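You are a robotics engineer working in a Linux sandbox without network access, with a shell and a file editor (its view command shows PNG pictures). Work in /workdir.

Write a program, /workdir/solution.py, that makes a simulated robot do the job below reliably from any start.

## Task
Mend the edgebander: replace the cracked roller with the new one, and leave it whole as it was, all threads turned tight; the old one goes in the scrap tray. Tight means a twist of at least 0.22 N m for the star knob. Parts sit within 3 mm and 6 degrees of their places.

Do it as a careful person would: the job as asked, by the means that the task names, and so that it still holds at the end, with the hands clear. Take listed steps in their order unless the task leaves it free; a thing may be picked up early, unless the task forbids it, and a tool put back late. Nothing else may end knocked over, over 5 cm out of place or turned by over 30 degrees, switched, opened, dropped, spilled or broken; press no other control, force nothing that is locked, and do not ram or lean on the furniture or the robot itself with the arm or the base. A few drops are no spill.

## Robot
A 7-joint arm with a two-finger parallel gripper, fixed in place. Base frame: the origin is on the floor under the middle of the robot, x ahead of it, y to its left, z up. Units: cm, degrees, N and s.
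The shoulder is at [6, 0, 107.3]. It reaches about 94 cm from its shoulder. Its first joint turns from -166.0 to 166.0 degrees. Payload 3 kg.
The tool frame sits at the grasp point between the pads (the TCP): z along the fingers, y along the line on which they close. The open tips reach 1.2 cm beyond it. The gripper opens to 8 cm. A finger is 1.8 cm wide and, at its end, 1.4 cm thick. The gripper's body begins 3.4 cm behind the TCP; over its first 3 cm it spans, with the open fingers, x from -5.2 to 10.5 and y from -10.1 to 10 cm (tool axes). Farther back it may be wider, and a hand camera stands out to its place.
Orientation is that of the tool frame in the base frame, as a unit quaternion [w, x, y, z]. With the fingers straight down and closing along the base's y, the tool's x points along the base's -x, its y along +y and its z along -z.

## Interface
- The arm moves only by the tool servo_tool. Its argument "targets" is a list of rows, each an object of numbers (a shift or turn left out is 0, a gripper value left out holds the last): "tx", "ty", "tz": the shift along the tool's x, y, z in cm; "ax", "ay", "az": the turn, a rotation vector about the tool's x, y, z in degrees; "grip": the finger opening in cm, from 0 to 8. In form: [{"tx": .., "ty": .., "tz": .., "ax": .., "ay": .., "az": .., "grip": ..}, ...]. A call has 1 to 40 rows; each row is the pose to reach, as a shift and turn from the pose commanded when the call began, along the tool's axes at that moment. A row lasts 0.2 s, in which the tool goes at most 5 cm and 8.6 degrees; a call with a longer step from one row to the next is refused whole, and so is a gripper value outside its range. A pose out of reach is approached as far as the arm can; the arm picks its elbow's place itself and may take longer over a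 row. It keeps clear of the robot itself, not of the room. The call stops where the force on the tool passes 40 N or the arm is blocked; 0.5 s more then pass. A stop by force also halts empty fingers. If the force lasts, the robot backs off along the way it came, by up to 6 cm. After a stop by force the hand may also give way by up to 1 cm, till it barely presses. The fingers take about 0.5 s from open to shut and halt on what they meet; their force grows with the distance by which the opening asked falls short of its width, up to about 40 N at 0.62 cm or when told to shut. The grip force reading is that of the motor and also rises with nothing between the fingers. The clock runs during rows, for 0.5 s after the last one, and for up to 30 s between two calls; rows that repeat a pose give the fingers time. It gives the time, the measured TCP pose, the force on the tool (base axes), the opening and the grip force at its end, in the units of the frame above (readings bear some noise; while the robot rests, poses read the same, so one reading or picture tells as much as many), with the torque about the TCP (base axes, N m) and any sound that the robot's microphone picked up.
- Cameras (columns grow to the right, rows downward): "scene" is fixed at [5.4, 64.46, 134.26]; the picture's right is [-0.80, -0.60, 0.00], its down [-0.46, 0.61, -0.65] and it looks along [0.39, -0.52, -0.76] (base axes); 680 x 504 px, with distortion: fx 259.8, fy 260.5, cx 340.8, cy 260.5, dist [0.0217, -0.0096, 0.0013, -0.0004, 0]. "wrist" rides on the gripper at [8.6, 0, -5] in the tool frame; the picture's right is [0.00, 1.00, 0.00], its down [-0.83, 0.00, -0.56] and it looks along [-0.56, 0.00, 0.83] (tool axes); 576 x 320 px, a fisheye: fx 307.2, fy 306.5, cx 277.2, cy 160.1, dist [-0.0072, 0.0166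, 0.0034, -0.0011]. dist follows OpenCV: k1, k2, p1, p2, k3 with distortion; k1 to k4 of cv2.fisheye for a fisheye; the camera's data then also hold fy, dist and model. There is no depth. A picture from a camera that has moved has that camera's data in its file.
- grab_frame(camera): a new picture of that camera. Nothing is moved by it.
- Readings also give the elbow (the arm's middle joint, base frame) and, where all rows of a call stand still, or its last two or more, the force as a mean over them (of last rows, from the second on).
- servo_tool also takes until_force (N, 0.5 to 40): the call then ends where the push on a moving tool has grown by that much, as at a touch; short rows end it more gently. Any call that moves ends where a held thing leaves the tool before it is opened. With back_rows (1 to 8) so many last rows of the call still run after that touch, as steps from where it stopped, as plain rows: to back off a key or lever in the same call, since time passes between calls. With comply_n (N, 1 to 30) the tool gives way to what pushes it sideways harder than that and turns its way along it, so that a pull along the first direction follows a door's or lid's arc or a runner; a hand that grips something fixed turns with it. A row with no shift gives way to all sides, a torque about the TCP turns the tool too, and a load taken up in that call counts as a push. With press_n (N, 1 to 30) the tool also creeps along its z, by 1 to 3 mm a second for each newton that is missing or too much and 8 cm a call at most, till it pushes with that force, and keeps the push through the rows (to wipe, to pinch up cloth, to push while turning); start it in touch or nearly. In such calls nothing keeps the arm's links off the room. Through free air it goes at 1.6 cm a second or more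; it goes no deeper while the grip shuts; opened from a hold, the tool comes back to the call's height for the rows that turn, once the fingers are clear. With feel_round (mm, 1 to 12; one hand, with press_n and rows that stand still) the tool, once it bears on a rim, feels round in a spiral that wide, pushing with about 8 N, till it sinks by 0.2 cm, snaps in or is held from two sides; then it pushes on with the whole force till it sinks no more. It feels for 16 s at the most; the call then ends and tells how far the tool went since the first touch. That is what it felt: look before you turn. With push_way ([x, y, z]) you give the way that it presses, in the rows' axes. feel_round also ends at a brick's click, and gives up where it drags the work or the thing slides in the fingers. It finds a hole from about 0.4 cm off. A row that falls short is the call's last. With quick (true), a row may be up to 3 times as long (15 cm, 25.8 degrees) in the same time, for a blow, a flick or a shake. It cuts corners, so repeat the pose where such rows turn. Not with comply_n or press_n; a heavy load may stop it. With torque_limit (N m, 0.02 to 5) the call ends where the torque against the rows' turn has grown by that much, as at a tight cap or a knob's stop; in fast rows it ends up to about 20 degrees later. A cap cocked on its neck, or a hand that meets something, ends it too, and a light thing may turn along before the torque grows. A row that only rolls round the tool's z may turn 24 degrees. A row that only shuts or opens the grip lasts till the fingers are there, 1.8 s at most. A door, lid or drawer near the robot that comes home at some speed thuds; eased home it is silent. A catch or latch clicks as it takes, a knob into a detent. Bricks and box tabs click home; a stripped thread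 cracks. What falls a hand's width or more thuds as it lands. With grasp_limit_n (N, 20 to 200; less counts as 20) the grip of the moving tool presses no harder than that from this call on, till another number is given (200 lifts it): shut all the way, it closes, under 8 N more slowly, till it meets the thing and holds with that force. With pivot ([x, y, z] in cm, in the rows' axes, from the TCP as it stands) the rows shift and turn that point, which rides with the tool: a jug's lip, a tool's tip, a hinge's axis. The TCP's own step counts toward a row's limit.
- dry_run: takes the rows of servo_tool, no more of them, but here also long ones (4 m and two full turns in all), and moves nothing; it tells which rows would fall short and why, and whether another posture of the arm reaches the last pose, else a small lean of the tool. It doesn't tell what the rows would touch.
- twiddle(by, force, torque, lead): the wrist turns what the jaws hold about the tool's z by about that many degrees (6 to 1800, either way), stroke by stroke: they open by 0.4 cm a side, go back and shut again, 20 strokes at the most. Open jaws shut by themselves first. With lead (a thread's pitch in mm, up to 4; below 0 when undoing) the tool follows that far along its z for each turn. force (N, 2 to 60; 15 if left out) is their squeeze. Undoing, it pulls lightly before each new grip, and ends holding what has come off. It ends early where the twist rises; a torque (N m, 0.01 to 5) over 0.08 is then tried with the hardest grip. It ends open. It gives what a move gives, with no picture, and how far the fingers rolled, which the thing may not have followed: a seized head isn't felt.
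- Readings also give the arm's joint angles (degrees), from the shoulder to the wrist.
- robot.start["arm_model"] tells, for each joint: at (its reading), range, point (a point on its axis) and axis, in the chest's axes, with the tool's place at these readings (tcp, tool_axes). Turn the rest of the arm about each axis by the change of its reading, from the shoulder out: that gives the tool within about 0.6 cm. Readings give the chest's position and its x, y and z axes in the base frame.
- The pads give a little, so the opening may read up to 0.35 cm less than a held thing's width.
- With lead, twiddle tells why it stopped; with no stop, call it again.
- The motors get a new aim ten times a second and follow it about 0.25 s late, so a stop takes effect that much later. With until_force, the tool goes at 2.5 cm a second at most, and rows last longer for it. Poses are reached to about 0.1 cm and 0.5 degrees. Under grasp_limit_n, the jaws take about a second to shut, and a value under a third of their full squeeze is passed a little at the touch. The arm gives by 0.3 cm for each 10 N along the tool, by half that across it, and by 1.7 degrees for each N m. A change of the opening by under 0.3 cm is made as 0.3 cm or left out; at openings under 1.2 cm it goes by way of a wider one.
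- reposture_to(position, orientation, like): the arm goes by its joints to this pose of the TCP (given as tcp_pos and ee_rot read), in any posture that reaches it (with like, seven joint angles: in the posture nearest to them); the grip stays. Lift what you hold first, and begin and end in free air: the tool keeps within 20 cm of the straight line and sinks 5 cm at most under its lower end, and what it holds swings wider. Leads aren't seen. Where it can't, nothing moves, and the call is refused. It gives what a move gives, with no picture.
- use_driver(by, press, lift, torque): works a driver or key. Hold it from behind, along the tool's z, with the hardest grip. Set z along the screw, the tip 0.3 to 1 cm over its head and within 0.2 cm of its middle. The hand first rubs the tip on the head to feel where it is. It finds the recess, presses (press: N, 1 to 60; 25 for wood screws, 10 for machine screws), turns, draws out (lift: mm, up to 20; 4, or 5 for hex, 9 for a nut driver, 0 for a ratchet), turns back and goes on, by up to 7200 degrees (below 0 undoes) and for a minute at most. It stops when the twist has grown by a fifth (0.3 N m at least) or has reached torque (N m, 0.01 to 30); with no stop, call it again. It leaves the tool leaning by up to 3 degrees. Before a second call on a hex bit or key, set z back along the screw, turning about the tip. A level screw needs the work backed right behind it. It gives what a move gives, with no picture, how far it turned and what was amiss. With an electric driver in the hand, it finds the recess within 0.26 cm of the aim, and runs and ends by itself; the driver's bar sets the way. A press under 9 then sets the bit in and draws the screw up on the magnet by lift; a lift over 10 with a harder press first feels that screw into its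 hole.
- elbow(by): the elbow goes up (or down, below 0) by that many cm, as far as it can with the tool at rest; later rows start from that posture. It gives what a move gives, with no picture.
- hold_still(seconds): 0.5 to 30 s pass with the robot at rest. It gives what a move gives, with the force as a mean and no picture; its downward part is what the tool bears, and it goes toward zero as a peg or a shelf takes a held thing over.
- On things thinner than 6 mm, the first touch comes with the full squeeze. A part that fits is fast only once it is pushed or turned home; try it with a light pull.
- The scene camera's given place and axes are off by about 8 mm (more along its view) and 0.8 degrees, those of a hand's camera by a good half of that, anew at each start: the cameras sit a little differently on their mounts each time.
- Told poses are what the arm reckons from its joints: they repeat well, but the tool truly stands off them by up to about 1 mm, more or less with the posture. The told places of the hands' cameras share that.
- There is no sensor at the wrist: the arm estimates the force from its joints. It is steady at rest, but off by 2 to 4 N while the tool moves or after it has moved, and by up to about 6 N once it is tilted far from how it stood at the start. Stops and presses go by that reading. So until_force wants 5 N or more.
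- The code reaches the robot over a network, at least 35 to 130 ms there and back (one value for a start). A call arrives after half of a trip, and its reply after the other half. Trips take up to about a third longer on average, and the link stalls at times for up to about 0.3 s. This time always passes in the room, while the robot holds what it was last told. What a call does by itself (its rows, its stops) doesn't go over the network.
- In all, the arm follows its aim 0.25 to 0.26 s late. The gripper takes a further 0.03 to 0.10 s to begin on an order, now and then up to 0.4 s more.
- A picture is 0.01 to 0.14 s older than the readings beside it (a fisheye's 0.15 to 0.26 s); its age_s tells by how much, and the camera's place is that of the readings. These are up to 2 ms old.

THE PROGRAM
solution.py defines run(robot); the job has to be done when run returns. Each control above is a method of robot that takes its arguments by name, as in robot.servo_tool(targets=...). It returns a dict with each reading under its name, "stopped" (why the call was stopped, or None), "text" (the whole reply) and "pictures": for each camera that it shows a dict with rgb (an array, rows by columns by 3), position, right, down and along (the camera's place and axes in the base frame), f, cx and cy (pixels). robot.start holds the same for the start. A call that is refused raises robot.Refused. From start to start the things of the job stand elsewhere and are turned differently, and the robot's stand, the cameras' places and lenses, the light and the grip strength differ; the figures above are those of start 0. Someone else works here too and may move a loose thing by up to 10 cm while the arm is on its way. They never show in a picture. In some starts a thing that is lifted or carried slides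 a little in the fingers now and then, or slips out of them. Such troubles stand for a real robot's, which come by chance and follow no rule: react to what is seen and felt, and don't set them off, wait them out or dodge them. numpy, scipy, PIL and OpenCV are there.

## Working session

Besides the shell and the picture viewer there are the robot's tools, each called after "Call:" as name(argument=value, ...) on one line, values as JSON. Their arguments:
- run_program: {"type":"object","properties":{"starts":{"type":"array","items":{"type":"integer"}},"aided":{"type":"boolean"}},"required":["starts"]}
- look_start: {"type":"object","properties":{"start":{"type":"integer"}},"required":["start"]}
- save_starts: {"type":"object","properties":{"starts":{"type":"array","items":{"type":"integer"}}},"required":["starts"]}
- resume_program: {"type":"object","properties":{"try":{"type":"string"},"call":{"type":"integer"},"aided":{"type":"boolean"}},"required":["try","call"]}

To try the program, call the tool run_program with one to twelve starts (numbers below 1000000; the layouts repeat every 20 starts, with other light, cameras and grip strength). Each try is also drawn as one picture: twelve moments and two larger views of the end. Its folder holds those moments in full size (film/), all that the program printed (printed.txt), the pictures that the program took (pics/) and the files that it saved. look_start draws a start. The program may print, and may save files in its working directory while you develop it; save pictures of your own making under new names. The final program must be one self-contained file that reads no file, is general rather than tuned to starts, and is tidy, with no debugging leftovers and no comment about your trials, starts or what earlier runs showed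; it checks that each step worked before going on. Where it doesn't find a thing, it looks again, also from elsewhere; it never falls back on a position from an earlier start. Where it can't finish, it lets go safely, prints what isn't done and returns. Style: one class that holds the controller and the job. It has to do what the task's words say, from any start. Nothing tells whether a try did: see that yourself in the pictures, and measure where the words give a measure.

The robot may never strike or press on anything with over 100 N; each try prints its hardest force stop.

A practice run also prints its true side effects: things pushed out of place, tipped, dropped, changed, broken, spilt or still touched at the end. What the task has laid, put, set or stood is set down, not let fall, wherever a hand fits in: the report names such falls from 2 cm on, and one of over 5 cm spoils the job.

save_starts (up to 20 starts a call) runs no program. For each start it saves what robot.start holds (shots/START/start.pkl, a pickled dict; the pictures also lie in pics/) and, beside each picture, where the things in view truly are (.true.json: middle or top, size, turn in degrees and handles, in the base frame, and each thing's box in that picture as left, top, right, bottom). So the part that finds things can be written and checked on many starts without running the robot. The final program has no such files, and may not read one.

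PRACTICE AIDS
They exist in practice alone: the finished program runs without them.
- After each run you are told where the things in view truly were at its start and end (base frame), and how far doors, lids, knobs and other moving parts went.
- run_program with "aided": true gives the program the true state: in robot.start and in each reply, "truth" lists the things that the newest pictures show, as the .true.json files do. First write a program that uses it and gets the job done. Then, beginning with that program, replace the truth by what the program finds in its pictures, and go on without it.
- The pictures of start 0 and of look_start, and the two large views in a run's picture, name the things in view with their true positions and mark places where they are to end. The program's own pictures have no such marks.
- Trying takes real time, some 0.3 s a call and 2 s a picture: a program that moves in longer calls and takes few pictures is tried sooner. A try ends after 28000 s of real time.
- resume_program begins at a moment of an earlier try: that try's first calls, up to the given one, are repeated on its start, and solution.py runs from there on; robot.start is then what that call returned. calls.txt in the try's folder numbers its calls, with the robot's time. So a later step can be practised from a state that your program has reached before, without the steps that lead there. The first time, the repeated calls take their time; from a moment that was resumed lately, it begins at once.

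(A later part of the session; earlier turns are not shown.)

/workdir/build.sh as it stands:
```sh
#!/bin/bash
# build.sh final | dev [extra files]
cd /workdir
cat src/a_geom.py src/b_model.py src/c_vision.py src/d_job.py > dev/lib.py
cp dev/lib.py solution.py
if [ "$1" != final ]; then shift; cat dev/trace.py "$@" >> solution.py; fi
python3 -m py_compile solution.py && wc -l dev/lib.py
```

```bash
cd /workdir && sed -n 331,800p src/d_job.py; cat dev/trace.py; cat dev/brief.sh
```

```text
                yield cost + abs(wrap(yaw - yaw_of(self.machine))) / 300 + askew / 30 + 0.3 * (askew > 3) + to_rear, tool

    def plan_grasp(self, name):
        """The tool's pose in the thing's frame and the opening that suit best and leave the hand room."""
        best = (-np.inf, None, None)
        for cost, tool in sorted(self.grasps(name), key=lambda grasp: grasp[0]):
            for spare in (2.0, 1.0):
                if self.roll_at(tool)[1] > 15 and 0.5 - cost > best[0]:
                    opening = THINGS[name].width + spare
                    room = self.room(raised(tool, 0.3), opening, name)
                    worth = min(room, 0.5) - cost - (2 - spare) / 10
                    if room > 0.2 and worth > best[0]:
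                        best = (worth, inverse(self.places[name]) @ tool, opening)
        if best[1] is None:
            raise Setback(f"the fingers have no room around the {name}")
        return best[1:]

    def turn_knob(self, by, torque):
        """Turn the knob on its thread with the fingers around it; gives the robot's report."""
        if self.held:
            self.places[KNOB], self.held = self.held_place, None
        self.shut(KNOB)
        self.work(self.robot.twiddle, by=by, lead=float(np.sign(by) * THREAD_PITCH_MM), torque=torque)
        return self.reading["text"]

    def take_knob(self):
        self.shut(KNOB)
        self.held = KNOB
        del self.places[KNOB]

    def pick(self, name):
        """Find a thing, take it, unscrew it if need be and lift it free, looking at it on the way down."""
        lift = self.spindle_lift(name, self.find(name))
        grasp, opening = self.plan_grasp(name)
        self.travel(raised(self.places[name] @ grasp, 5.5), opening)
        for height, speed in ((2.5, 2.5), (0, 1.5)):
            if not self.still_there(name, self.look(), 0.45) and lift is None:
                raise Setback(f"the {name} is no longer where it was")
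            self.go(raised(self.places[name] @ grasp, height), speed, until_force=8)
        self.settle(self.places[name] @ grasp)
        self.shut(name)
        self.held, self.hold = name, inverse(self.tool) @ self.places.pop(name)
        self.hold[1, 3] = 0
        if lift is not None and name == KNOB:
            if not any("come off" in self.turn_knob(-1080, 1.0) for _ in range(6)):
                raise Setback("the star knob does not come off")
            self.take_knob()
        way = 1.0 if lift is None else entry_of(name) + 1.0 - self.spindle_height()
        if not self.move(raised(self.tool, way), 2.5, until_force=15):
            self.release()
            raise Setback(f"the {name} is stuck")

    def spindle_height(self):
        """How far the held part is above its seat."""
        return self.held_place[2, 3] - self.machine[2, 3] - THINGS[self.held].seat[2, 3]

    def pick_square(self, name):
        """Pick a part so that it hangs upright in the upright hand, standing it up first if need be."""
        for _ in range(5):
            self.pick(name)
            if tilt_of(DOWN @ self.hold) < 3:
                return
            self.park()
        raise Setback(f"the {name} does not stand up")

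    def release(self):
        self.places[self.held] = self.held_place
        self.open(self.reading["opening"] + 1.2)
        self.go(raised(self.tool, 3), 5)

    def set_down(self, place):
        """Lower the held thing onto its place, let go of it and draw back."""
        name = self.held
        self.travel(raised(place, 1.5) @ inverse(self.hold))
        if not self.feel(-2.3):
            raise Setback(f"the {name} found nothing to stand on")
        self.release()
        self.places[name][2, 3] = place[2, 3]

    def park(self):
        """Set the held thing down on the plate, as upright as it goes, where it and the hand have most room."""
        thing, solids = THINGS[self.held], self.solids()
        axis = DOWN[:3, :3] @ self.hold[:3, 2]
        upright = -np.degrees(np.arctan2(axis[0], axis[2]))
        best = (-np.inf, None)
        for pitch in {float(np.clip(upright, -limit, limit)) for limit in (15, 30, 40, 50)}:
            for yaw in (0, 20, -20) if abs(pitch) < 20 else (0, 45, -45, 90, -90, 135):
                turned = level(yaw=yaw_of(self.machine) + yaw) @ pitched(pitch) @ DOWN @ self.hold
                turned[:3, 3] = 0
                foot = thing.half if tilt_of(turned) < 8 else -carry(turned, rim_points(thing.shapes))[:, 2].min()
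                for x, y in PARKING:
                    place = pose(carry(self.machine, (x, y, foot))) @ turned
                    tool = place @ inverse(self.hold)
                    gap = min(self.room(raised(tool, 0.3), thing.width + 1.4), clearance(raised(place, 0.5), thing.shapes, solids))
                    alone = min(apart(place, other) for other in [self.machine, *self.places.values()])
                    to_rear = max(-tool[:3, 2] @ self.machine[:3, 0], 0)
                    worth = 10 * min(gap, 0.45) + min(alone, 9) / 10 - tilt_of(place) / 20 - abs(yaw) / 200 - 3 * to_rear
                    if self.roll_at(tool)[1] > 15 and worth > best[0]:
                        best = (worth, place)
        self.set_down(best[1])

    def facing(self, place):
        """A place for the held thing, turned as its shape allows to bring the camera to the machine's front."""
        turn = wrap(yaw_of(self.machine) - heading_of(place @ inverse(self.hold)))
        return spun(place, turn - (wrap(turn, 180) if self.held == BAR else 0))

    def feel_round(self):
        self.rows(np.zeros((2, 6)), press_n=10, feel_round=4)

    def thread_onto_spindle(self):
        """Bring the held part over the spindle, aim by a picture of both and get the stud into its hole."""
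        entry = entry_of(self.held)
        seat = self.facing(self.machine @ THINGS[self.held].seat)
        self.travel(raised(seat, entry + 1.3) @ inverse(self.hold))
        view = self.look()
        self.measure_hold(view)
        machine, _, match = fit_outlines([view], self.machine, self.machine_outlines(), [0.1, 0.1, 0, 0, 0, 0], (6, 4, 3))
        if match > 0.4:
            seat = machine @ inverse(self.machine) @ seat
        self.settle(raised(seat, entry + 0.6) @ inverse(self.hold))
        if self.feel(-1.4, 7, 0.5) and self.spindle_height() > entry - 0.15:
            self.feel_round()

    # ------------------------------------------------------------ the steps

    def find_spares(self):
        self.find(NEW)
        self.find(TRAY)

    def take_off(self, name):
        self.pick(name)
        self.park()
        if self.spindle_lift(name, self.find(name)) is not None:
            raise Setback(f"the {name} is still on the spindle")

    def scrap_old_roller(self):
        for _ in range(3):
            self.find(TRAY)
            if self.in_tray(self.find(OLD)[:3, 3]) and self.places[OLD][2, 3] < self.places[TRAY][2, 3] + 1.7:
                return
            self.pick_square(OLD)
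            place = self.facing(raised(self.places[TRAY], TRAY_FLOOR + THINGS[OLD].half))
            short_of_it = pose(10 * unit((self.held_place - place)[:3, 3] * (1, 1, 0))) @ raised(place, 3.6)
            self.travel(self.lifted_clear(short_of_it @ inverse(self.hold)))
            self.travel(raised(place, 3.6) @ inverse(self.hold))
            if not self.still_there(TRAY, self.look(), 0.25):
                raise Setback("the scrap tray is no longer where it was")
            self.set_down(place)
        raise Setback("the cracked roller is not in the scrap tray")

    def seated(self, name):
        lift = self.spindle_lift(name, self.find(name))
        return lift is not None and abs(lift) < 0.3

    def fit(self, name):
        if self.seated(name):
            return
        self.pick_square(name)
        self.thread_onto_spindle()
        for _ in range(5):
            before = self.spindle_height()
            self.feel(-before - 0.3, 8, 1.0)
            if self.spindle_height() < 0.7:
                break
            if before - self.spindle_height() < 0.15:
                self.feel_round()
        else:
            raise Setback(f"the {name} does not go down the spindle")
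        self.release()
        if not self.seated(name):
            raise Setback(f"the {name} is not in its seat")

    def fasten_knob(self):
        self.pick_square(KNOB)
        self.thread_onto_spindle()
        self.turn_knob(360, TIGHT_NM)
        self.take_knob()
        gripped = self.tool
        if not self.feel(0.7, 7):
            raise Setback("the star knob has not caught the thread")
        self.go(gripped, 1.0)
        tight = any("rose to the torque" in self.turn_knob(1080, TIGHT_NM) for _ in range(5))
        self.places[KNOB] = self.machine @ THINGS[KNOB].seat
        if not (self.seated(KNOB) and tight):
            raise Setback("the star knob is not tight in its seat")

    def let_go(self):
        """Set down what is held, on the plate or else where it is, and take the empty hand up."""
        def set_down_here():
            if any(self.feel(-6, speed=1.0) for _ in range(4)):
                self.release()

        for action in (self.park, set_down_here, self.release, None):
            try:
                if action is None:
                    self.go(self.lifted_clear(raised(self.tool, 2)), 5)
                elif self.held:
                    action()
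            except (Setback, self.robot.Refused) as trouble:
                print(f"While letting go: {trouble}.")

    def mend(self):
        steps = [("find the edgebander", self.survey, ()),
                 ("find the new roller and the scrap tray", self.find_spares, ()),
                 ("take off the star knob", self.take_off, (KNOB,)),
                 ("take off the bridge bar", self.take_off, (BAR,)),
                 ("put the cracked roller in the scrap tray", self.scrap_old_roller, ()),
                 ("fit the new roller", self.fit, (NEW,)),
                 ("fit the bridge bar", self.fit, (BAR,)),
                 ("screw the star knob tight", self.fasten_knob, ()),
                 ("see that the cracked roller is still in the tray", self.scrap_old_roller, ())]
        for index, (label, step, arguments) in enumerate(steps):
            for _ in range(ATTEMPTS):
                try:
                    step(*arguments)
                    break
                except (Setback, self.robot.Refused) as trouble:
                    print(f"Setback in the step '{label}': {trouble}.")
                    self.let_go()
            else:
                print("Not done: " + "; ".join(label for label, _, _ in steps[index:]) + ".")
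                return
        self.let_go()
        print("The edgebander is mended.")


def run(robot):
    Mender(robot).mend()


# ================= development only: logging =================
import pickle as _pk, functools as _ft, time as _time
_LOG = open('log.txt', 'w')
_M = [None]
_TN = {'roller': NEW, 'cracked roller': OLD, 'bridge bar': BAR, 'star knob': KNOB}
def _log(*a):
    print(*a, file=_LOG, flush=True)
def _pl(P):
    m = _M[0]
    if m is not None and m.machine is not None: P = inverse(m.machine) @ P
    return '(%.2f %.2f %.2f y%.1f t%.1f)' % (*P[:3, 3], yaw_of(P), tilt_of(P))
def _fmt(x):
    if isinstance(x, np.ndarray) and x.shape == (4, 4): return _pl(x)
    if isinstance(x, SimpleNamespace): return 'view'
    if isinstance(x, (float, np.floating)): return '%.2f' % x
    if isinstance(x, (list, tuple)): return '[' + ' '.join(map(_fmt, x[:6])) + ']'
    return str(x)
def _hp(H):
    return '(%.2f %.2f %.2f | %.1f %.1f %.1f)' % (*H[:3, 3], *turn_of(H @ DOWN))
class _Proxy:
    def __init__(s, robot):
        s._r = robot; s.start = robot.start; s.Refused = robot.Refused; s.n = 0; s.truth = {}; s.calls = 0
    def __getattr__(s, name):
        f = getattr(s._r, name)
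        def g(**k):
            s.calls += 1
            try: o = f(**k)
            except s.Refused as e:
                _log('      REFUSED', name, e); raise
            m = _M[0]
            if name == 'grab_frame':
                s.n += 1; pic = o['pictures'][k['camera']]
                _pk.dump(dict(pic=pic, tcp=m.reading['tcp_pos'], rot=m.reading['ee_rot'], opening=m.reading['opening'], truth=o.get('truth'),
                              machine=m.machine, mount=m.mount, places=dict(m.places), held=m.held, hold=m.hold), open('p%03d.pkl' % s.n, 'wb'))
                out = ''
                for t in o.get('truth') or []:
                    if t['name'] in _TN:
                        key = (t['centre'], t['yaw'], t['tilt'])
                        if s.truth.get(t['name']) != key:
                            s.truth[t['name']] = key
                            c = np.array(t['centre'], float)
                            if m.held == _TN[t['name']]:
                                out += ' TRUE-HELD %s %s t%s' % (t['name'], carry(inverse(m.tool), c).round(2), t['tilt'])
                            elif m.machine is not None:
                                out += ' TRUE %s %s y%.0f t%s' % (t['name'], carry(inverse(m.machine), c).round(2), wrap(t['yaw'] + 90 - yaw_of(m.machine)), t['tilt'])
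                            else: out += ' TRUE %s %s' % (t['name'], key)
                _log('      #%d pic %d %s%s' % (s.calls, s.n, k['camera'], out))
            else:
                q = o['ee_rot']; T = pose(o['tcp_pos'], Rotation.from_quat(np.roll(q, -1)).as_rotvec(degrees=True))
                opts = {a: b for a, b in k.items() if a != 'targets'}
                extra = [l for l in o['text'].split('chest axes')[-1].split('\n')[1:] if l.strip() and not l.startswith(('stopped', 'joints allow', 'truth', 'stops so far'))]
                _log('      #%d %s t%.0f %s %s o%.2f F%s Tz%.2f q7 %.0f %s %s' % (s.calls, name[:5], o['time_s'], opts or '', _pl(T @ DOWN), o['opening'], o['ft_force'], o['ft_torque'][2], o['joint angles'][-1],
                     'STOP ' + o['stopped'][:110] if o['stopped'] else '', ' | '.join(extra)[:400]))
            return o
        return g
def _trace(name, post=None):
    f = getattr(Mender, name)
    @_ft.wraps(f)
    def g(self, *a, **k):
        _M[0] = self
        if post is None: _log('%s %s' % (name, _fmt(a)))
        try: r = f(self, *a, **k)
        except Setback as e:
            if not getattr(e, 'seen', 0): _log('SETBACK in', name, ':', e); e.seen = 1
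            raise
        if post: 
            line = post(self, a, r)
            if line: _log('   %s %s' % (name, line))
        return r
    setattr(Mender, name, g)
for _n in 'mend survey take_off scrap_old_roller fit fasten_knob find inspect pick park set_down thread_onto_spindle let_go'.split():
    if hasattr(Mender, _n): _trace(_n)
_trace('set_machine', lambda s, a, r: '%s %.2f mount %s %s' % (s.machine[:3, 3].round(2), yaw_of(s.machine), s.mount[:3, 3].round(2), turn_of(s.mount).round(2)))
_trace('measure', lambda s, a, r: '%s %.2f %s' % (a[0], r[0], _pl(r[1])) if r[0] > 0.3 or len(a[1]) == 1 else None)
_trace('recognise', lambda s, a, r: '%s %s' % (a[0], _pl(s.places[a[0]]) if r else 'NO'))
_trace('measure_hold', lambda s, a, r: '%.2f %s' % (r, _hp(s.hold)))
_trace('plan_grasp', lambda s, a, r: '%s' % _fmt([s.places[a[0]] @ r[0] @ DOWN, *r[1:]]))
_fo = fit_outlines
def fit_outlines(views, place, outlines, *a, **k):
    r = _fo(views, place, outlines, *a, **k)
    if outlines[0][2] == 'bright': _log('   machine fit %.2f %s' % (r[2], _pl(r[0])))
    return r
def run(robot):
    t = _time.process_time()
    m = Mender(_Proxy(robot)); _M[0] = m
    m.mend()
    _log('cpu %.0f s' % (_time.process_time() - t))
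#!/bin/bash
# brief.sh run : the notable lines of a log
f=/workdir/runs/$1/log.txt
cut -c1-${2:-190} $f | grep -E "SETBACK|REFUSED|passed its limit|left the tool|TRUE-HELD|measure_hold|set_machine.*mount \[[^0]|twidd|feel_round|cpu|blocked|fell short|recognise.*NO" | sed 's/stopped in row/row/; s/the force on the tool//; s/changed by as much.*/changed/; s/{.by.: //; s/, .lead.[^}]*}//; s/^ *//'
```

```bash
cd /workdir && ./build.sh dev
```

```text
1043 dev/lib.py
```

Call:
run_program(starts=[0,6,7,8], aided=true)

```text
start 0: the program ran to its end; ended at 668 s after 228 calls; force stops 0; side effects: none; picture: runs/012_start0/film.png
truly, at the start (base frame, cm): roller middle [14.7, 56.3, 76.1], turned -36.0 degrees; bridge bar middle [40.4, 46.0, 81.6], turned -45.0 degrees; star knob middle [38.6, 44.3, 83.2], turned -45.0 degrees; cracked roller middle [38.6, 44.3, 78.9], turned -45.0 degrees; scrap top [21.0, 65.1, 74.4], turned 125.0 degrees; screw foot middle [48.3, 24.6, 75.6], turned -45.0 degrees; leg socket middle [54.2, 18.6, 75.7], turned -51.0 degrees; screw foot middle [54.3, 30.6, 75.6], turned -45.0 degrees; leg socket middle [60.2, 24.6, 75.7], turned -47.0 degrees
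truly, at the end (base frame, cm): roller middle [38.6, 44.3, 78.9], turned -35.0 degrees; bridge bar middle [40.4, 46.0, 81.6], turned -45.0 degrees; star knob middle [38.6, 44.3, 83.2], turned 71.0 degrees; cracked roller middle [21.1, 65.2, 76.5], turned -45.0 degrees; scrap top [21.0, 65.1, 74.4], turned 125.0 degrees; scrap tray middle [21.0, 65.1, 75.4], turned 125.0 degrees; edgebander leaflet middle [48.4, 73.8, 87.3], turned -27.0 degrees
The edgebander is mended.

start 6: the program ran to its end; ended at 676 s after 216 calls; force stops 0; side effects: none; picture: runs/012_start6/film.png
truly, at the start (base frame, cm): roller middle [23.1, 58.7, 76.1], turned -168.0 degrees; bridge bar middle [43.9, 42.5, 81.6], turned -45.0 degrees; star knob middle [42.1, 40.7, 83.2], turned -45.0 degrees; cracked roller middle [42.1, 40.7, 78.9], turned -45.0 degrees; scrap top [14.1, 69.3, 74.4], turned -45.0 degrees
truly, at the end (base frame, cm): roller middle [42.1, 40.7, 78.9], turned -169.0 degrees; bridge bar middle [43.9, 42.5, 81.6], turned -45.0 degrees; star knob middle [42.1, 40.7, 83.2], turned 72.0 degrees; cracked roller middle [14.5, 69.7, 76.5], turned -45.0 degrees; scrap top [14.1, 69.3, 74.4], turned -45.0 degrees; scrap tray middle [14.1, 69.3, 75.4], turned -45.0 degrees; edgebander leaflet middle [36.8, 76.4, 87.3], turned -50.0 degrees
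The edgebander is mended.

start 7: the program ran to its end; ended at 663 s after 218 calls; force stops 0; side effects: none; picture: runs/012_start7/film.png
truly, at the start (base frame, cm): roller middle [29.4, 49.7, 76.1], turned -14.0 degrees; bridge bar middle [51.0, 35.4, 81.6], turned -45.0 degrees; star knob middle [49.2, 33.7, 83.2], turned -45.0 degrees; cracked roller middle [49.2, 33.7, 78.9], turned -45.0 degrees; scrap top [21.2, 62.2, 74.4], turned -45.0 degrees; edgebander leaflet middle [55.5, 59.0, 87.3], turned -43.0 degrees; scrap tray middle [21.2, 62.2, 75.4], turned -45.0 degrees; screw foot middle [64.9, 19.9, 75.6], turned -45.0 degrees; screw foot middle [58.9, 13.9, 75.6], turned -45.0 degrees
truly, at the end (base frame, cm): roller middle [49.2, 33.6, 78.9], turned -14.0 degrees; bridge bar middle [51.0, 35.4, 81.6], turned -45.0 degrees; star knob middle [49.2, 33.7, 83.2], turned 135.0 degrees; cracked roller middle [21.5, 62.6, 76.5], turned -45.0 degrees; scrap top [21.2, 62.2, 74.4], turned -45.0 degrees; scrap tray middle [21.2, 62.2, 75.4], turned -45.0 degrees; edgebander leaflet middle [55.5, 59.0, 87.3], turned -43.0 degrees
The edgebander is mended.

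start 8: the program ran to its end; ended at 690 s after 226 calls; force stops 0; side effects: none; picture: runs/012_start8/film.png
truly, at the start (base frame, cm): roller middle [60.2, 17.1, 76.1], turned 44.0 degrees; bridge bar middle [66.1, -11.0, 81.6], turned -90.0 degrees; star knob middle [63.6, -11.0, 83.2], turned -90.0 degrees; cracked roller middle [63.6, -11.0, 78.9], turned -90.0 degrees; scrap top [64.0, 29.0, 74.4], turned -90.0 degrees
truly, at the end (base frame, cm): roller middle [63.6, -11.0, 78.9], turned 45.0 degrees; bridge bar middle [66.1, -11.1, 81.6], turned -90.0 degrees; star knob middle [63.6, -11.0, 83.2], turned 88.0 degrees; cracked roller middle [64.4, 28.9, 76.5], turned -91.0 degrees; scrap top [64.0, 29.0, 74.4], turned -90.0 degrees; scrap tray middle [64.0, 29.0, 75.4], turned -90.0 degrees; edgebander leaflet middle [97.8, 19.1, 87.3], turned -84.0 degrees
The edgebander is mended.
```

```bash
cd /workdir && for s in 0 6 7 8; do echo == $s; dev/brief.sh 012_start$s 170; done
```

```text
== 0
set_machine [38.51 44.27 76.41] 45.14 mount [-0.5  -0.2   0.15] [-0.22 -0.57  0.28]
#61 twidd t157 -1080 (0.03 -0.02 8.02 y-119.1 t0.2) o4.75 F[0.8, 0.4, 1.9] Tz0.09 q7 -199  fingers rolled: -930.0 | strokes: 6
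#63 twidd t232 -1080 (0.03 0.05 8.36 y-118.6 t0.8) o4.75 F[-0.1, 0.9, 0.6] Tz0.19 q7 -198  fingers rolled: -900.0 | strokes: 6
#65 twidd t264 -1080 (0.04 -0.07 9.09 y-118.6 t0.4) o3.04 F[-0.6, 0.2, 1.2] Tz-0.13 q7 -200 STOP it has come off its thread an
#123 pic 30 wrist TRUE-HELD cracked roller [-0.11  0.03  1.39] t0
#148 pic 37 wrist TRUE-HELD roller [-0.16 -0.1   1.48] t1
measure_hold 0.98 (-0.04 -0.03 1.43 | -0.1 0.4 44.8)
#181 pic 45 wrist TRUE-HELD bridge bar [-0.15 -0.08  0.88] t0
measure_hold 1.00 (-0.08 0.00 0.95 | -0.2 -0.2 -0.0)
#206 pic 50 wrist TRUE-HELD star knob [0.01 0.01 0.76] t0
measure_hold 0.86 (0.04 0.01 0.71 | 0.1 0.4 30.1)
#212 twidd t515 360 (0.03 0.01 8.30 y-0.4 t0.9) o4.75 F[0.4, 0.1, 1.0] Tz0.28 q7 5  fingers rolled: 360.0 | strokes: 4
#217 twidd t586 1080 (0.06 0.02 7.99 y-131.0 t0.6) o4.75 F[-1.4, -0.3, 1.1] Tz0.21 q7 119  fingers rolled: 1030.0 | strokes: 7
#219 twidd t657 1080 (0.02 -0.01 7.78 y24.7 t0.6) o4.75 F[-0.9, -0.3, 1.5] Tz0.33 q7 -18 STOP the twist at the wrist rose to t
cpu 21 s
== 6
set_machine [42.15 40.72 76.41] 45.14 mount [ 0.09 -0.1  -0.83] [ 0.33 -0.03  0.33]
#59 twidd t158 -1080 (0.01 0.07 8.00 y-129.9 t0.8) o4.75 F[-0.9, 1.6, 0.8] Tz0.19 q7 -194  fingers rolled: -920.0 | strokes: 6
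#61 twidd t225 -1080 (-0.04 0.05 8.19 y-129.3 t0.6) o4.75 F[-0.3, 1.5, -2.2] Tz0.05 q7 -194  fingers rolled: -720.0 | strokes:
#63 twidd t272 -1080 (-0.04 0.06 8.81 y-129.3 t0.8) o3.05 F[0.1, 1.0, -1.6] Tz0.23 q7 -195 STOP it has come off its thread and
#118 pic 30 wrist TRUE-HELD cracked roller [-0.11 -0.01  1.41] t0
#143 pic 37 wrist TRUE-HELD roller [-0.05 -0.05  1.44] t0
measure_hold 0.99 (-0.03 -0.03 1.44 | 0.0 -0.2 45.5)
#169 pic 43 wrist TRUE-HELD bridge bar [0.05 0.   0.87] t0
measure_hold 0.97 (0.03 -0.03 0.90 | 0.3 -0.0 -0.1)
#194 pic 48 wrist TRUE-HELD star knob [ 0.02 -0.06  0.69] t0
measure_hold 0.70 (-0.02 -0.03 0.73 | -0.2 -0.1 29.7)
#200 twidd t519 360 (0.02 0.04 8.24 y0.0 t0.8) o4.75 F[-2.5, 1.5, -0.7] Tz0.09 q7 3  fingers rolled: 360.0 | strokes: 4
#205 twidd t591 1080 (-0.00 0.00 7.93 y-131.2 t0.6) o4.75 F[-2.2, 2.5, 0.6] Tz-0.02 q7 119  fingers rolled: 1030.0 | strokes: 
#207 twidd t664 1080 (-0.10 0.00 7.81 y25.6 t0.4) o4.78 F[-0.4, 0.1, 0.1] Tz0.23 q7 -21 STOP the twist at the wrist rose to th
cpu 18 s
== 7
set_machine [49.12 33.58 76.39] 44.97 mount [-0.56 -0.14  0.79] [-0.35 -0.15  0.54]
#61 twidd t158 -1080 (0.09 -0.03 7.94 y-138.5 t0.6) o4.74 F[0.7, -0.1, -0.7] Tz-0.02 q7 -199  fingers rolled: -970.0 | strokes
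#63 twidd t238 -1080 (0.09 -0.02 8.47 y-138.2 t0.5) o4.74 F[-1.0, 0.3, -1.8] Tz-0.14 q7 -198  fingers rolled: -900.0 | strokes
#65 twidd t271 -1080 (0.11 0.00 9.15 y-138.2 t0.5) o3.03 F[-0.3, 0.4, -2.4] Tz-0.17 q7 -199 STOP it has come off its thread an
#118 pic 30 wrist TRUE-HELD cracked roller [-0.14  0.06  1.47] t0
#143 pic 37 wrist TRUE-HELD roller [-0.15  0.03  1.49] t0
measure_hold 0.97 (0.02 0.04 1.40 | 0.2 -0.2 45.2)
#169 pic 43 wrist TRUE-HELD bridge bar [-0.11  0.    0.91] t0
measure_hold 0.97 (-0.01 0.06 0.91 | -0.5 -0.7 0.5)
#196 pic 48 wrist TRUE-HELD star knob [-0.1  -0.03  0.97] t1
measure_hold 0.86 (0.02 0.07 0.95 | 0.3 0.4 -30.3)
#202 twidd t510 360 (0.06 -0.05 8.47 y-0.3 t0.7) o4.74 F[-0.4, 0.8, -1.3] Tz-0.05 q7 -7  fingers rolled: 360.0 | strokes: 4
#207 twidd t580 1080 (0.05 -0.07 8.21 y-141.0 t0.7) o4.74 F[-0.4, 0.6, -1.3] Tz-0.09 q7 120  fingers rolled: 1040.0 | strokes:
#209 twidd t650 1080 (0.04 -0.05 8.02 y27.8 t0.4) o4.77 F[-0.9, 0.2, -0.9] Tz-0.03 q7 -33 STOP the twist at the wrist rose to 
cpu 18 s
== 8
set_machine [ 63.62 -11.08  76.41] -0.22 mount [-0.43  0.02 -0.26] [0.1  0.49 0.33]
#61 twidd t162 -1080 (-0.03 0.03 8.19 y-149.6 t0.7) o4.75 F[0.0, 0.6, -0.3] Tz-0.07 q7 -200  fingers rolled: -960.0 | strokes:
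#63 twidd t238 -1080 (0.00 0.01 8.59 y-149.4 t0.7) o4.75 F[1.8, -0.3, 0.4] Tz-0.25 q7 -201  fingers rolled: -900.0 | strokes: 
#65 twidd t271 -1080 (-0.05 0.05 9.26 y-149.4 t0.8) o3.05 F[0.6, 0.2, -0.1] Tz-0.10 q7 -202 STOP it has come off its thread an
#122 pic 30 wrist TRUE-HELD cracked roller [ 0.04 -0.03  1.46] t0
#147 pic 37 wrist TRUE-HELD roller [-0.07 -0.01  1.42] t0
measure_hold 0.98 (0.01 -0.05 1.34 | 0.5 0.3 -0.1)
#154 servo t424 {'press_n': 10, 'feel_round': 4} (-0.01 -0.01 3.93 y-0.2 t0.9) o4.08 F[0.6, 1.1, 0.5] Tz-0.05 q7 -11 STOP row 2: it sank and bears again,
#178 pic 43 wrist TRUE-HELD bridge bar [0.1  0.07 1.  ] t1
measure_hold 0.95 (0.01 -0.02 1.00 | -0.4 -0.1 0.3)
#204 pic 48 wrist TRUE-HELD star knob [0.05 0.02 0.8 ] t0
measure_hold 0.71 (-0.02 -0.05 0.81 | 0.0 -0.3 -29.6)
#210 twidd t530 360 (-0.05 0.04 8.31 y-0.1 t0.8) o4.75 F[0.4, -0.2, 1.4] Tz-0.17 q7 -14  fingers rolled: 360.0 | strokes: 4
#215 twidd t601 1080 (0.00 0.05 7.99 y-140.6 t0.8) o4.75 F[0.8, -0.1, -0.8] Tz-0.19 q7 115  fingers rolled: 1040.0 | strokes: 
#217 twidd t677 1080 (-0.01 0.02 7.73 y27.3 t0.3) o4.78 F[0.7, -1.7, 1.8] Tz-0.07 q7 -37 STOP the twist at the wrist rose to t
cpu 18 s
```

View /workdir/runs/012_start0/film.png

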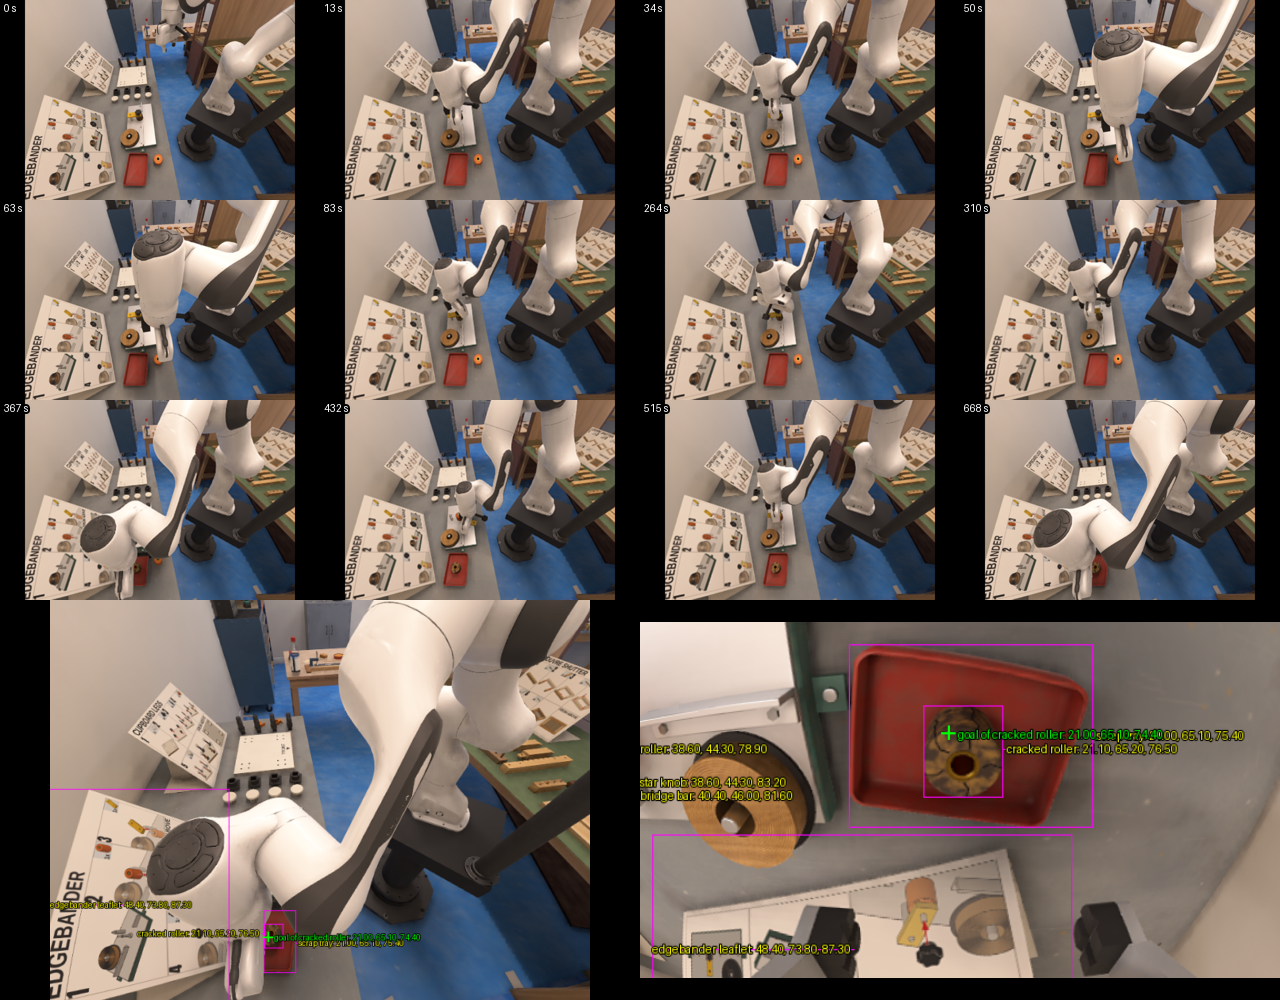

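Call:
run_program(starts=[9,10,11,12,13,14], aided=true)

```text
start 9: the program ran to its end; ended at 670 s after 213 calls; force stops 0; side effects: none; picture: runs/013_start9/film.png
truly, at the start (base frame, cm): roller middle [39.7, 58.5, 76.1], turned -85.0 degrees; bridge bar middle [54.5, 39.0, 81.6], turned -45.0 degrees; star knob middle [52.8, 37.2, 83.2], turned -45.0 degrees; cracked roller middle [52.8, 37.2, 78.9], turned -45.0 degrees; scrap top [24.7, 65.8, 74.4], turned -45.0 degrees; screw foot middle [62.4, 17.5, 75.6], turned -45.0 degrees; screw foot middle [68.4, 23.5, 75.6], turned -45.0 degrees; leg socket middle [68.4, 11.5, 75.7], turned -51.0 degrees; screw foot middle [74.5, 29.5, 75.6], turned -45.0 degrees; leg socket middle [74.4, 17.5, 75.7], turned -47.0 degrees
truly, at the end (base frame, cm): roller middle [52.8, 37.2, 78.9], turned -85.0 degrees; bridge bar middle [54.5, 38.9, 81.6], turned -45.0 degrees; star knob middle [52.7, 37.2, 83.2], turned 73.0 degrees; cracked roller middle [25.0, 66.1, 76.5], turned -45.0 degrees; scrap top [24.8, 65.8, 74.4], turned -45.0 degrees; scrap tray middle [24.8, 65.8, 75.4], turned -45.0 degrees; edgebander leaflet middle [54.6, 73.6, 87.3], turned -38.0 degrees
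The edgebander is mended.

start 10: the program ran to its end; ended at 674 s after 221 calls; force stops 0; side effects: none; picture: runs/013_start10/film.png
truly, at the start (base frame, cm): roller middle [39.7, 67.9, 76.1], turned -3.0 degrees; bridge bar middle [47.4, 46.0, 81.6], turned -45.0 degrees; star knob middle [45.7, 44.3, 83.2], turned -45.0 degrees; cracked roller middle [45.7, 44.3, 78.9], turned -45.0 degrees; scrap top [17.7, 72.8, 74.4], turned -45.0 degrees; screw foot middle [55.4, 24.5, 75.6], turned -45.0 degrees; screw foot middle [61.4, 30.5, 75.6], turned -45.0 degrees; leg socket middle [61.3, 18.6, 75.7], turned -51.0 degrees; leg socket middle [67.3, 24.6, 75.7], turned -47.0 degrees; screw foot middle [67.4, 36.6, 75.6], turned -45.0 degrees; leg socket middle [73.3, 30.6, 75.7], turned -43.0 degrees; screw foot middle [73.4, 42.6, 75.6], turned -45.0 degrees; leg socket middle [79.3, 36.6, 75.7], turned -39.0 degrees
truly, at the end (base frame, cm): roller middle [45.7, 44.2, 78.9], turned -3.0 degrees; bridge bar middle [47.5, 46.0, 81.6], turned -45.0 degrees; star knob middle [45.7, 44.3, 83.2], turned 129.0 degrees; cracked roller middle [17.9, 73.1, 76.5], turned -45.0 degrees; scrap top [17.7, 72.9, 74.4], turned -45.0 degrees; scrap tray middle [17.7, 72.9, 75.4], turned -45.0 degrees; edgebander leaflet middle [58.5, 77.2, 87.3], turned -32.0 degrees
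The edgebander is mended.

start 11: the program ran to its end; ended at 674 s after 220 calls; force stops 0; side effects: none; picture: runs/013_start11/film.png
truly, at the start (base frame, cm): roller middle [-0.5, 56.4, 76.1], turned 128.0 degrees; bridge bar middle [33.3, 39.0, 81.6], turned -45.0 degrees; star knob middle [31.5, 37.2, 83.2], turned -45.0 degrees; cracked roller middle [31.5, 37.2, 78.9], turned -45.0 degrees; scrap top [3.5, 65.8, 74.4], turned -45.0 degrees; edgebander leaflet middle [41.2, 70.5, 87.3], turned -62.0 degrees; screw foot middle [47.2, 23.5, 75.6], turned -45.0 degrees; screw foot middle [53.2, 29.5, 75.6], turned -45.0 degrees; screw foot middle [41.2, 17.5, 75.6], turned -45.0 degrees; screw foot middle [59.2, 35.5, 75.6], turned -45.0 degrees
truly, at the end (base frame, cm): roller middle [31.5, 37.2, 78.9], turned 128.0 degrees; bridge bar middle [33.3, 38.9, 81.6], turned -45.0 degrees; star knob middle [31.5, 37.2, 83.2], turned 127.0 degrees; cracked roller middle [3.8, 66.1, 76.5], turned -45.0 degrees; scrap top [3.5, 65.8, 74.4], turned -45.0 degrees; scrap tray middle [3.5, 65.8, 75.4], turned -45.0 degrees; edgebander leaflet middle [41.2, 70.5, 87.3], turned -62.0 degrees
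The edgebander is mended.

start 12: the program ran to its end; ended at 652 s after 225 calls; force stops 0; side effects: none; picture: runs/013_start12/film.png
truly, at the start (base frame, cm): roller middle [20.5, 55.4, 76.1], turned 50.0 degrees; bridge bar middle [51.0, 42.5, 81.6], turned -45.0 degrees; star knob middle [49.2, 40.7, 83.2], turned -45.0 degrees; cracked roller middle [49.2, 40.7, 78.9], turned -45.0 degrees; scrap top [31.6, 65.4, 74.4], turned 154.0 degrees
truly, at the end (base frame, cm): roller middle [49.2, 40.7, 78.9], turned 50.0 degrees; bridge bar middle [51.0, 42.4, 81.6], turned -45.0 degrees; star knob middle [49.2, 40.7, 83.2], turned 133.0 degrees; cracked roller middle [31.6, 65.7, 76.5], turned -45.0 degrees; scrap top [31.6, 65.5, 74.4], turned 154.0 degrees; scrap tray middle [31.6, 65.5, 75.4], turned 154.0 degrees; edgebander leaflet middle [48.1, 81.8, 87.3], turned -58.0 degrees
The edgebander is mended.

start 13: the program ran to its end; ended at 677 s after 220 calls; force stops 0; side effects: none; picture: runs/013_start13/film.png
truly, at the start (base frame, cm): roller middle [19.8, 46.5, 76.1], turned 120.0 degrees; bridge bar middle [47.4, 39.0, 81.6], turned -45.0 degrees; star knob middle [45.7, 37.2, 83.2], turned -45.0 degrees; cracked roller middle [45.7, 37.2, 78.9], turned -45.0 degrees; scrap top [17.7, 65.8, 74.4], turned -45.0 degrees; screw foot middle [55.4, 17.5, 75.6], turned -45.0 degrees; leg socket middle [61.3, 11.6, 75.7], turned -51.0 degrees; screw foot middle [61.4, 23.5, 75.6], turned -45.0 degrees; leg socket middle [67.3, 17.6, 75.7], turned -47.0 degrees
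truly, at the end (base frame, cm): roller middle [45.7, 37.2, 78.9], turned 120.0 degrees; bridge bar middle [47.4, 39.0, 81.6], turned -45.0 degrees; star knob middle [45.7, 37.2, 83.2], turned 134.0 degrees; cracked roller middle [18.1, 66.1, 76.5], turned -45.0 degrees; scrap top [17.7, 65.8, 74.4], turned -45.0 degrees; scrap tray middle [17.7, 65.8, 75.4], turned -45.0 degrees; edgebander leaflet middle [55.2, 67.9, 87.3], turned -39.0 degrees
The edgebander is mended.

start 14: the program ran to its end; ended at 753 s after 257 calls; force stops 0; side effects: none; picture: runs/013_start14/film.png
truly, at the start (base frame, cm): roller middle [29.6, 42.9, 76.1], turned -10.0 degrees; bridge bar middle [47.4, 24.8, 81.6], turned -45.0 degrees; star knob middle [45.7, 23.1, 83.2], turned -45.0 degrees; cracked roller middle [45.7, 23.1, 78.9], turned -45.0 degrees; scrap top [17.7, 51.6, 74.4], turned -45.0 degrees; scrap tray middle [17.7, 51.6, 75.4], turned -45.0 degrees
truly, at the end (base frame, cm): roller middle [45.7, 23.1, 78.9], turned -5.0 degrees; bridge bar middle [47.4, 24.8, 81.6], turned -45.0 degrees; star knob middle [45.7, 23.1, 83.2], turned -46.0 degrees; cracked roller middle [18.0, 52.0, 76.5], turned -45.0 degrees; scrap top [17.7, 51.6, 74.4], turned -45.0 degrees; scrap tray middle [17.7, 51.6, 75.4], turned -45.0 degrees; edgebander leaflet middle [42.1, 59.3, 87.3], turned -53.0 degrees
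Setback in the step 'screw the star knob tight': the star knob is no longer where it was.
The edgebander is mended.
```

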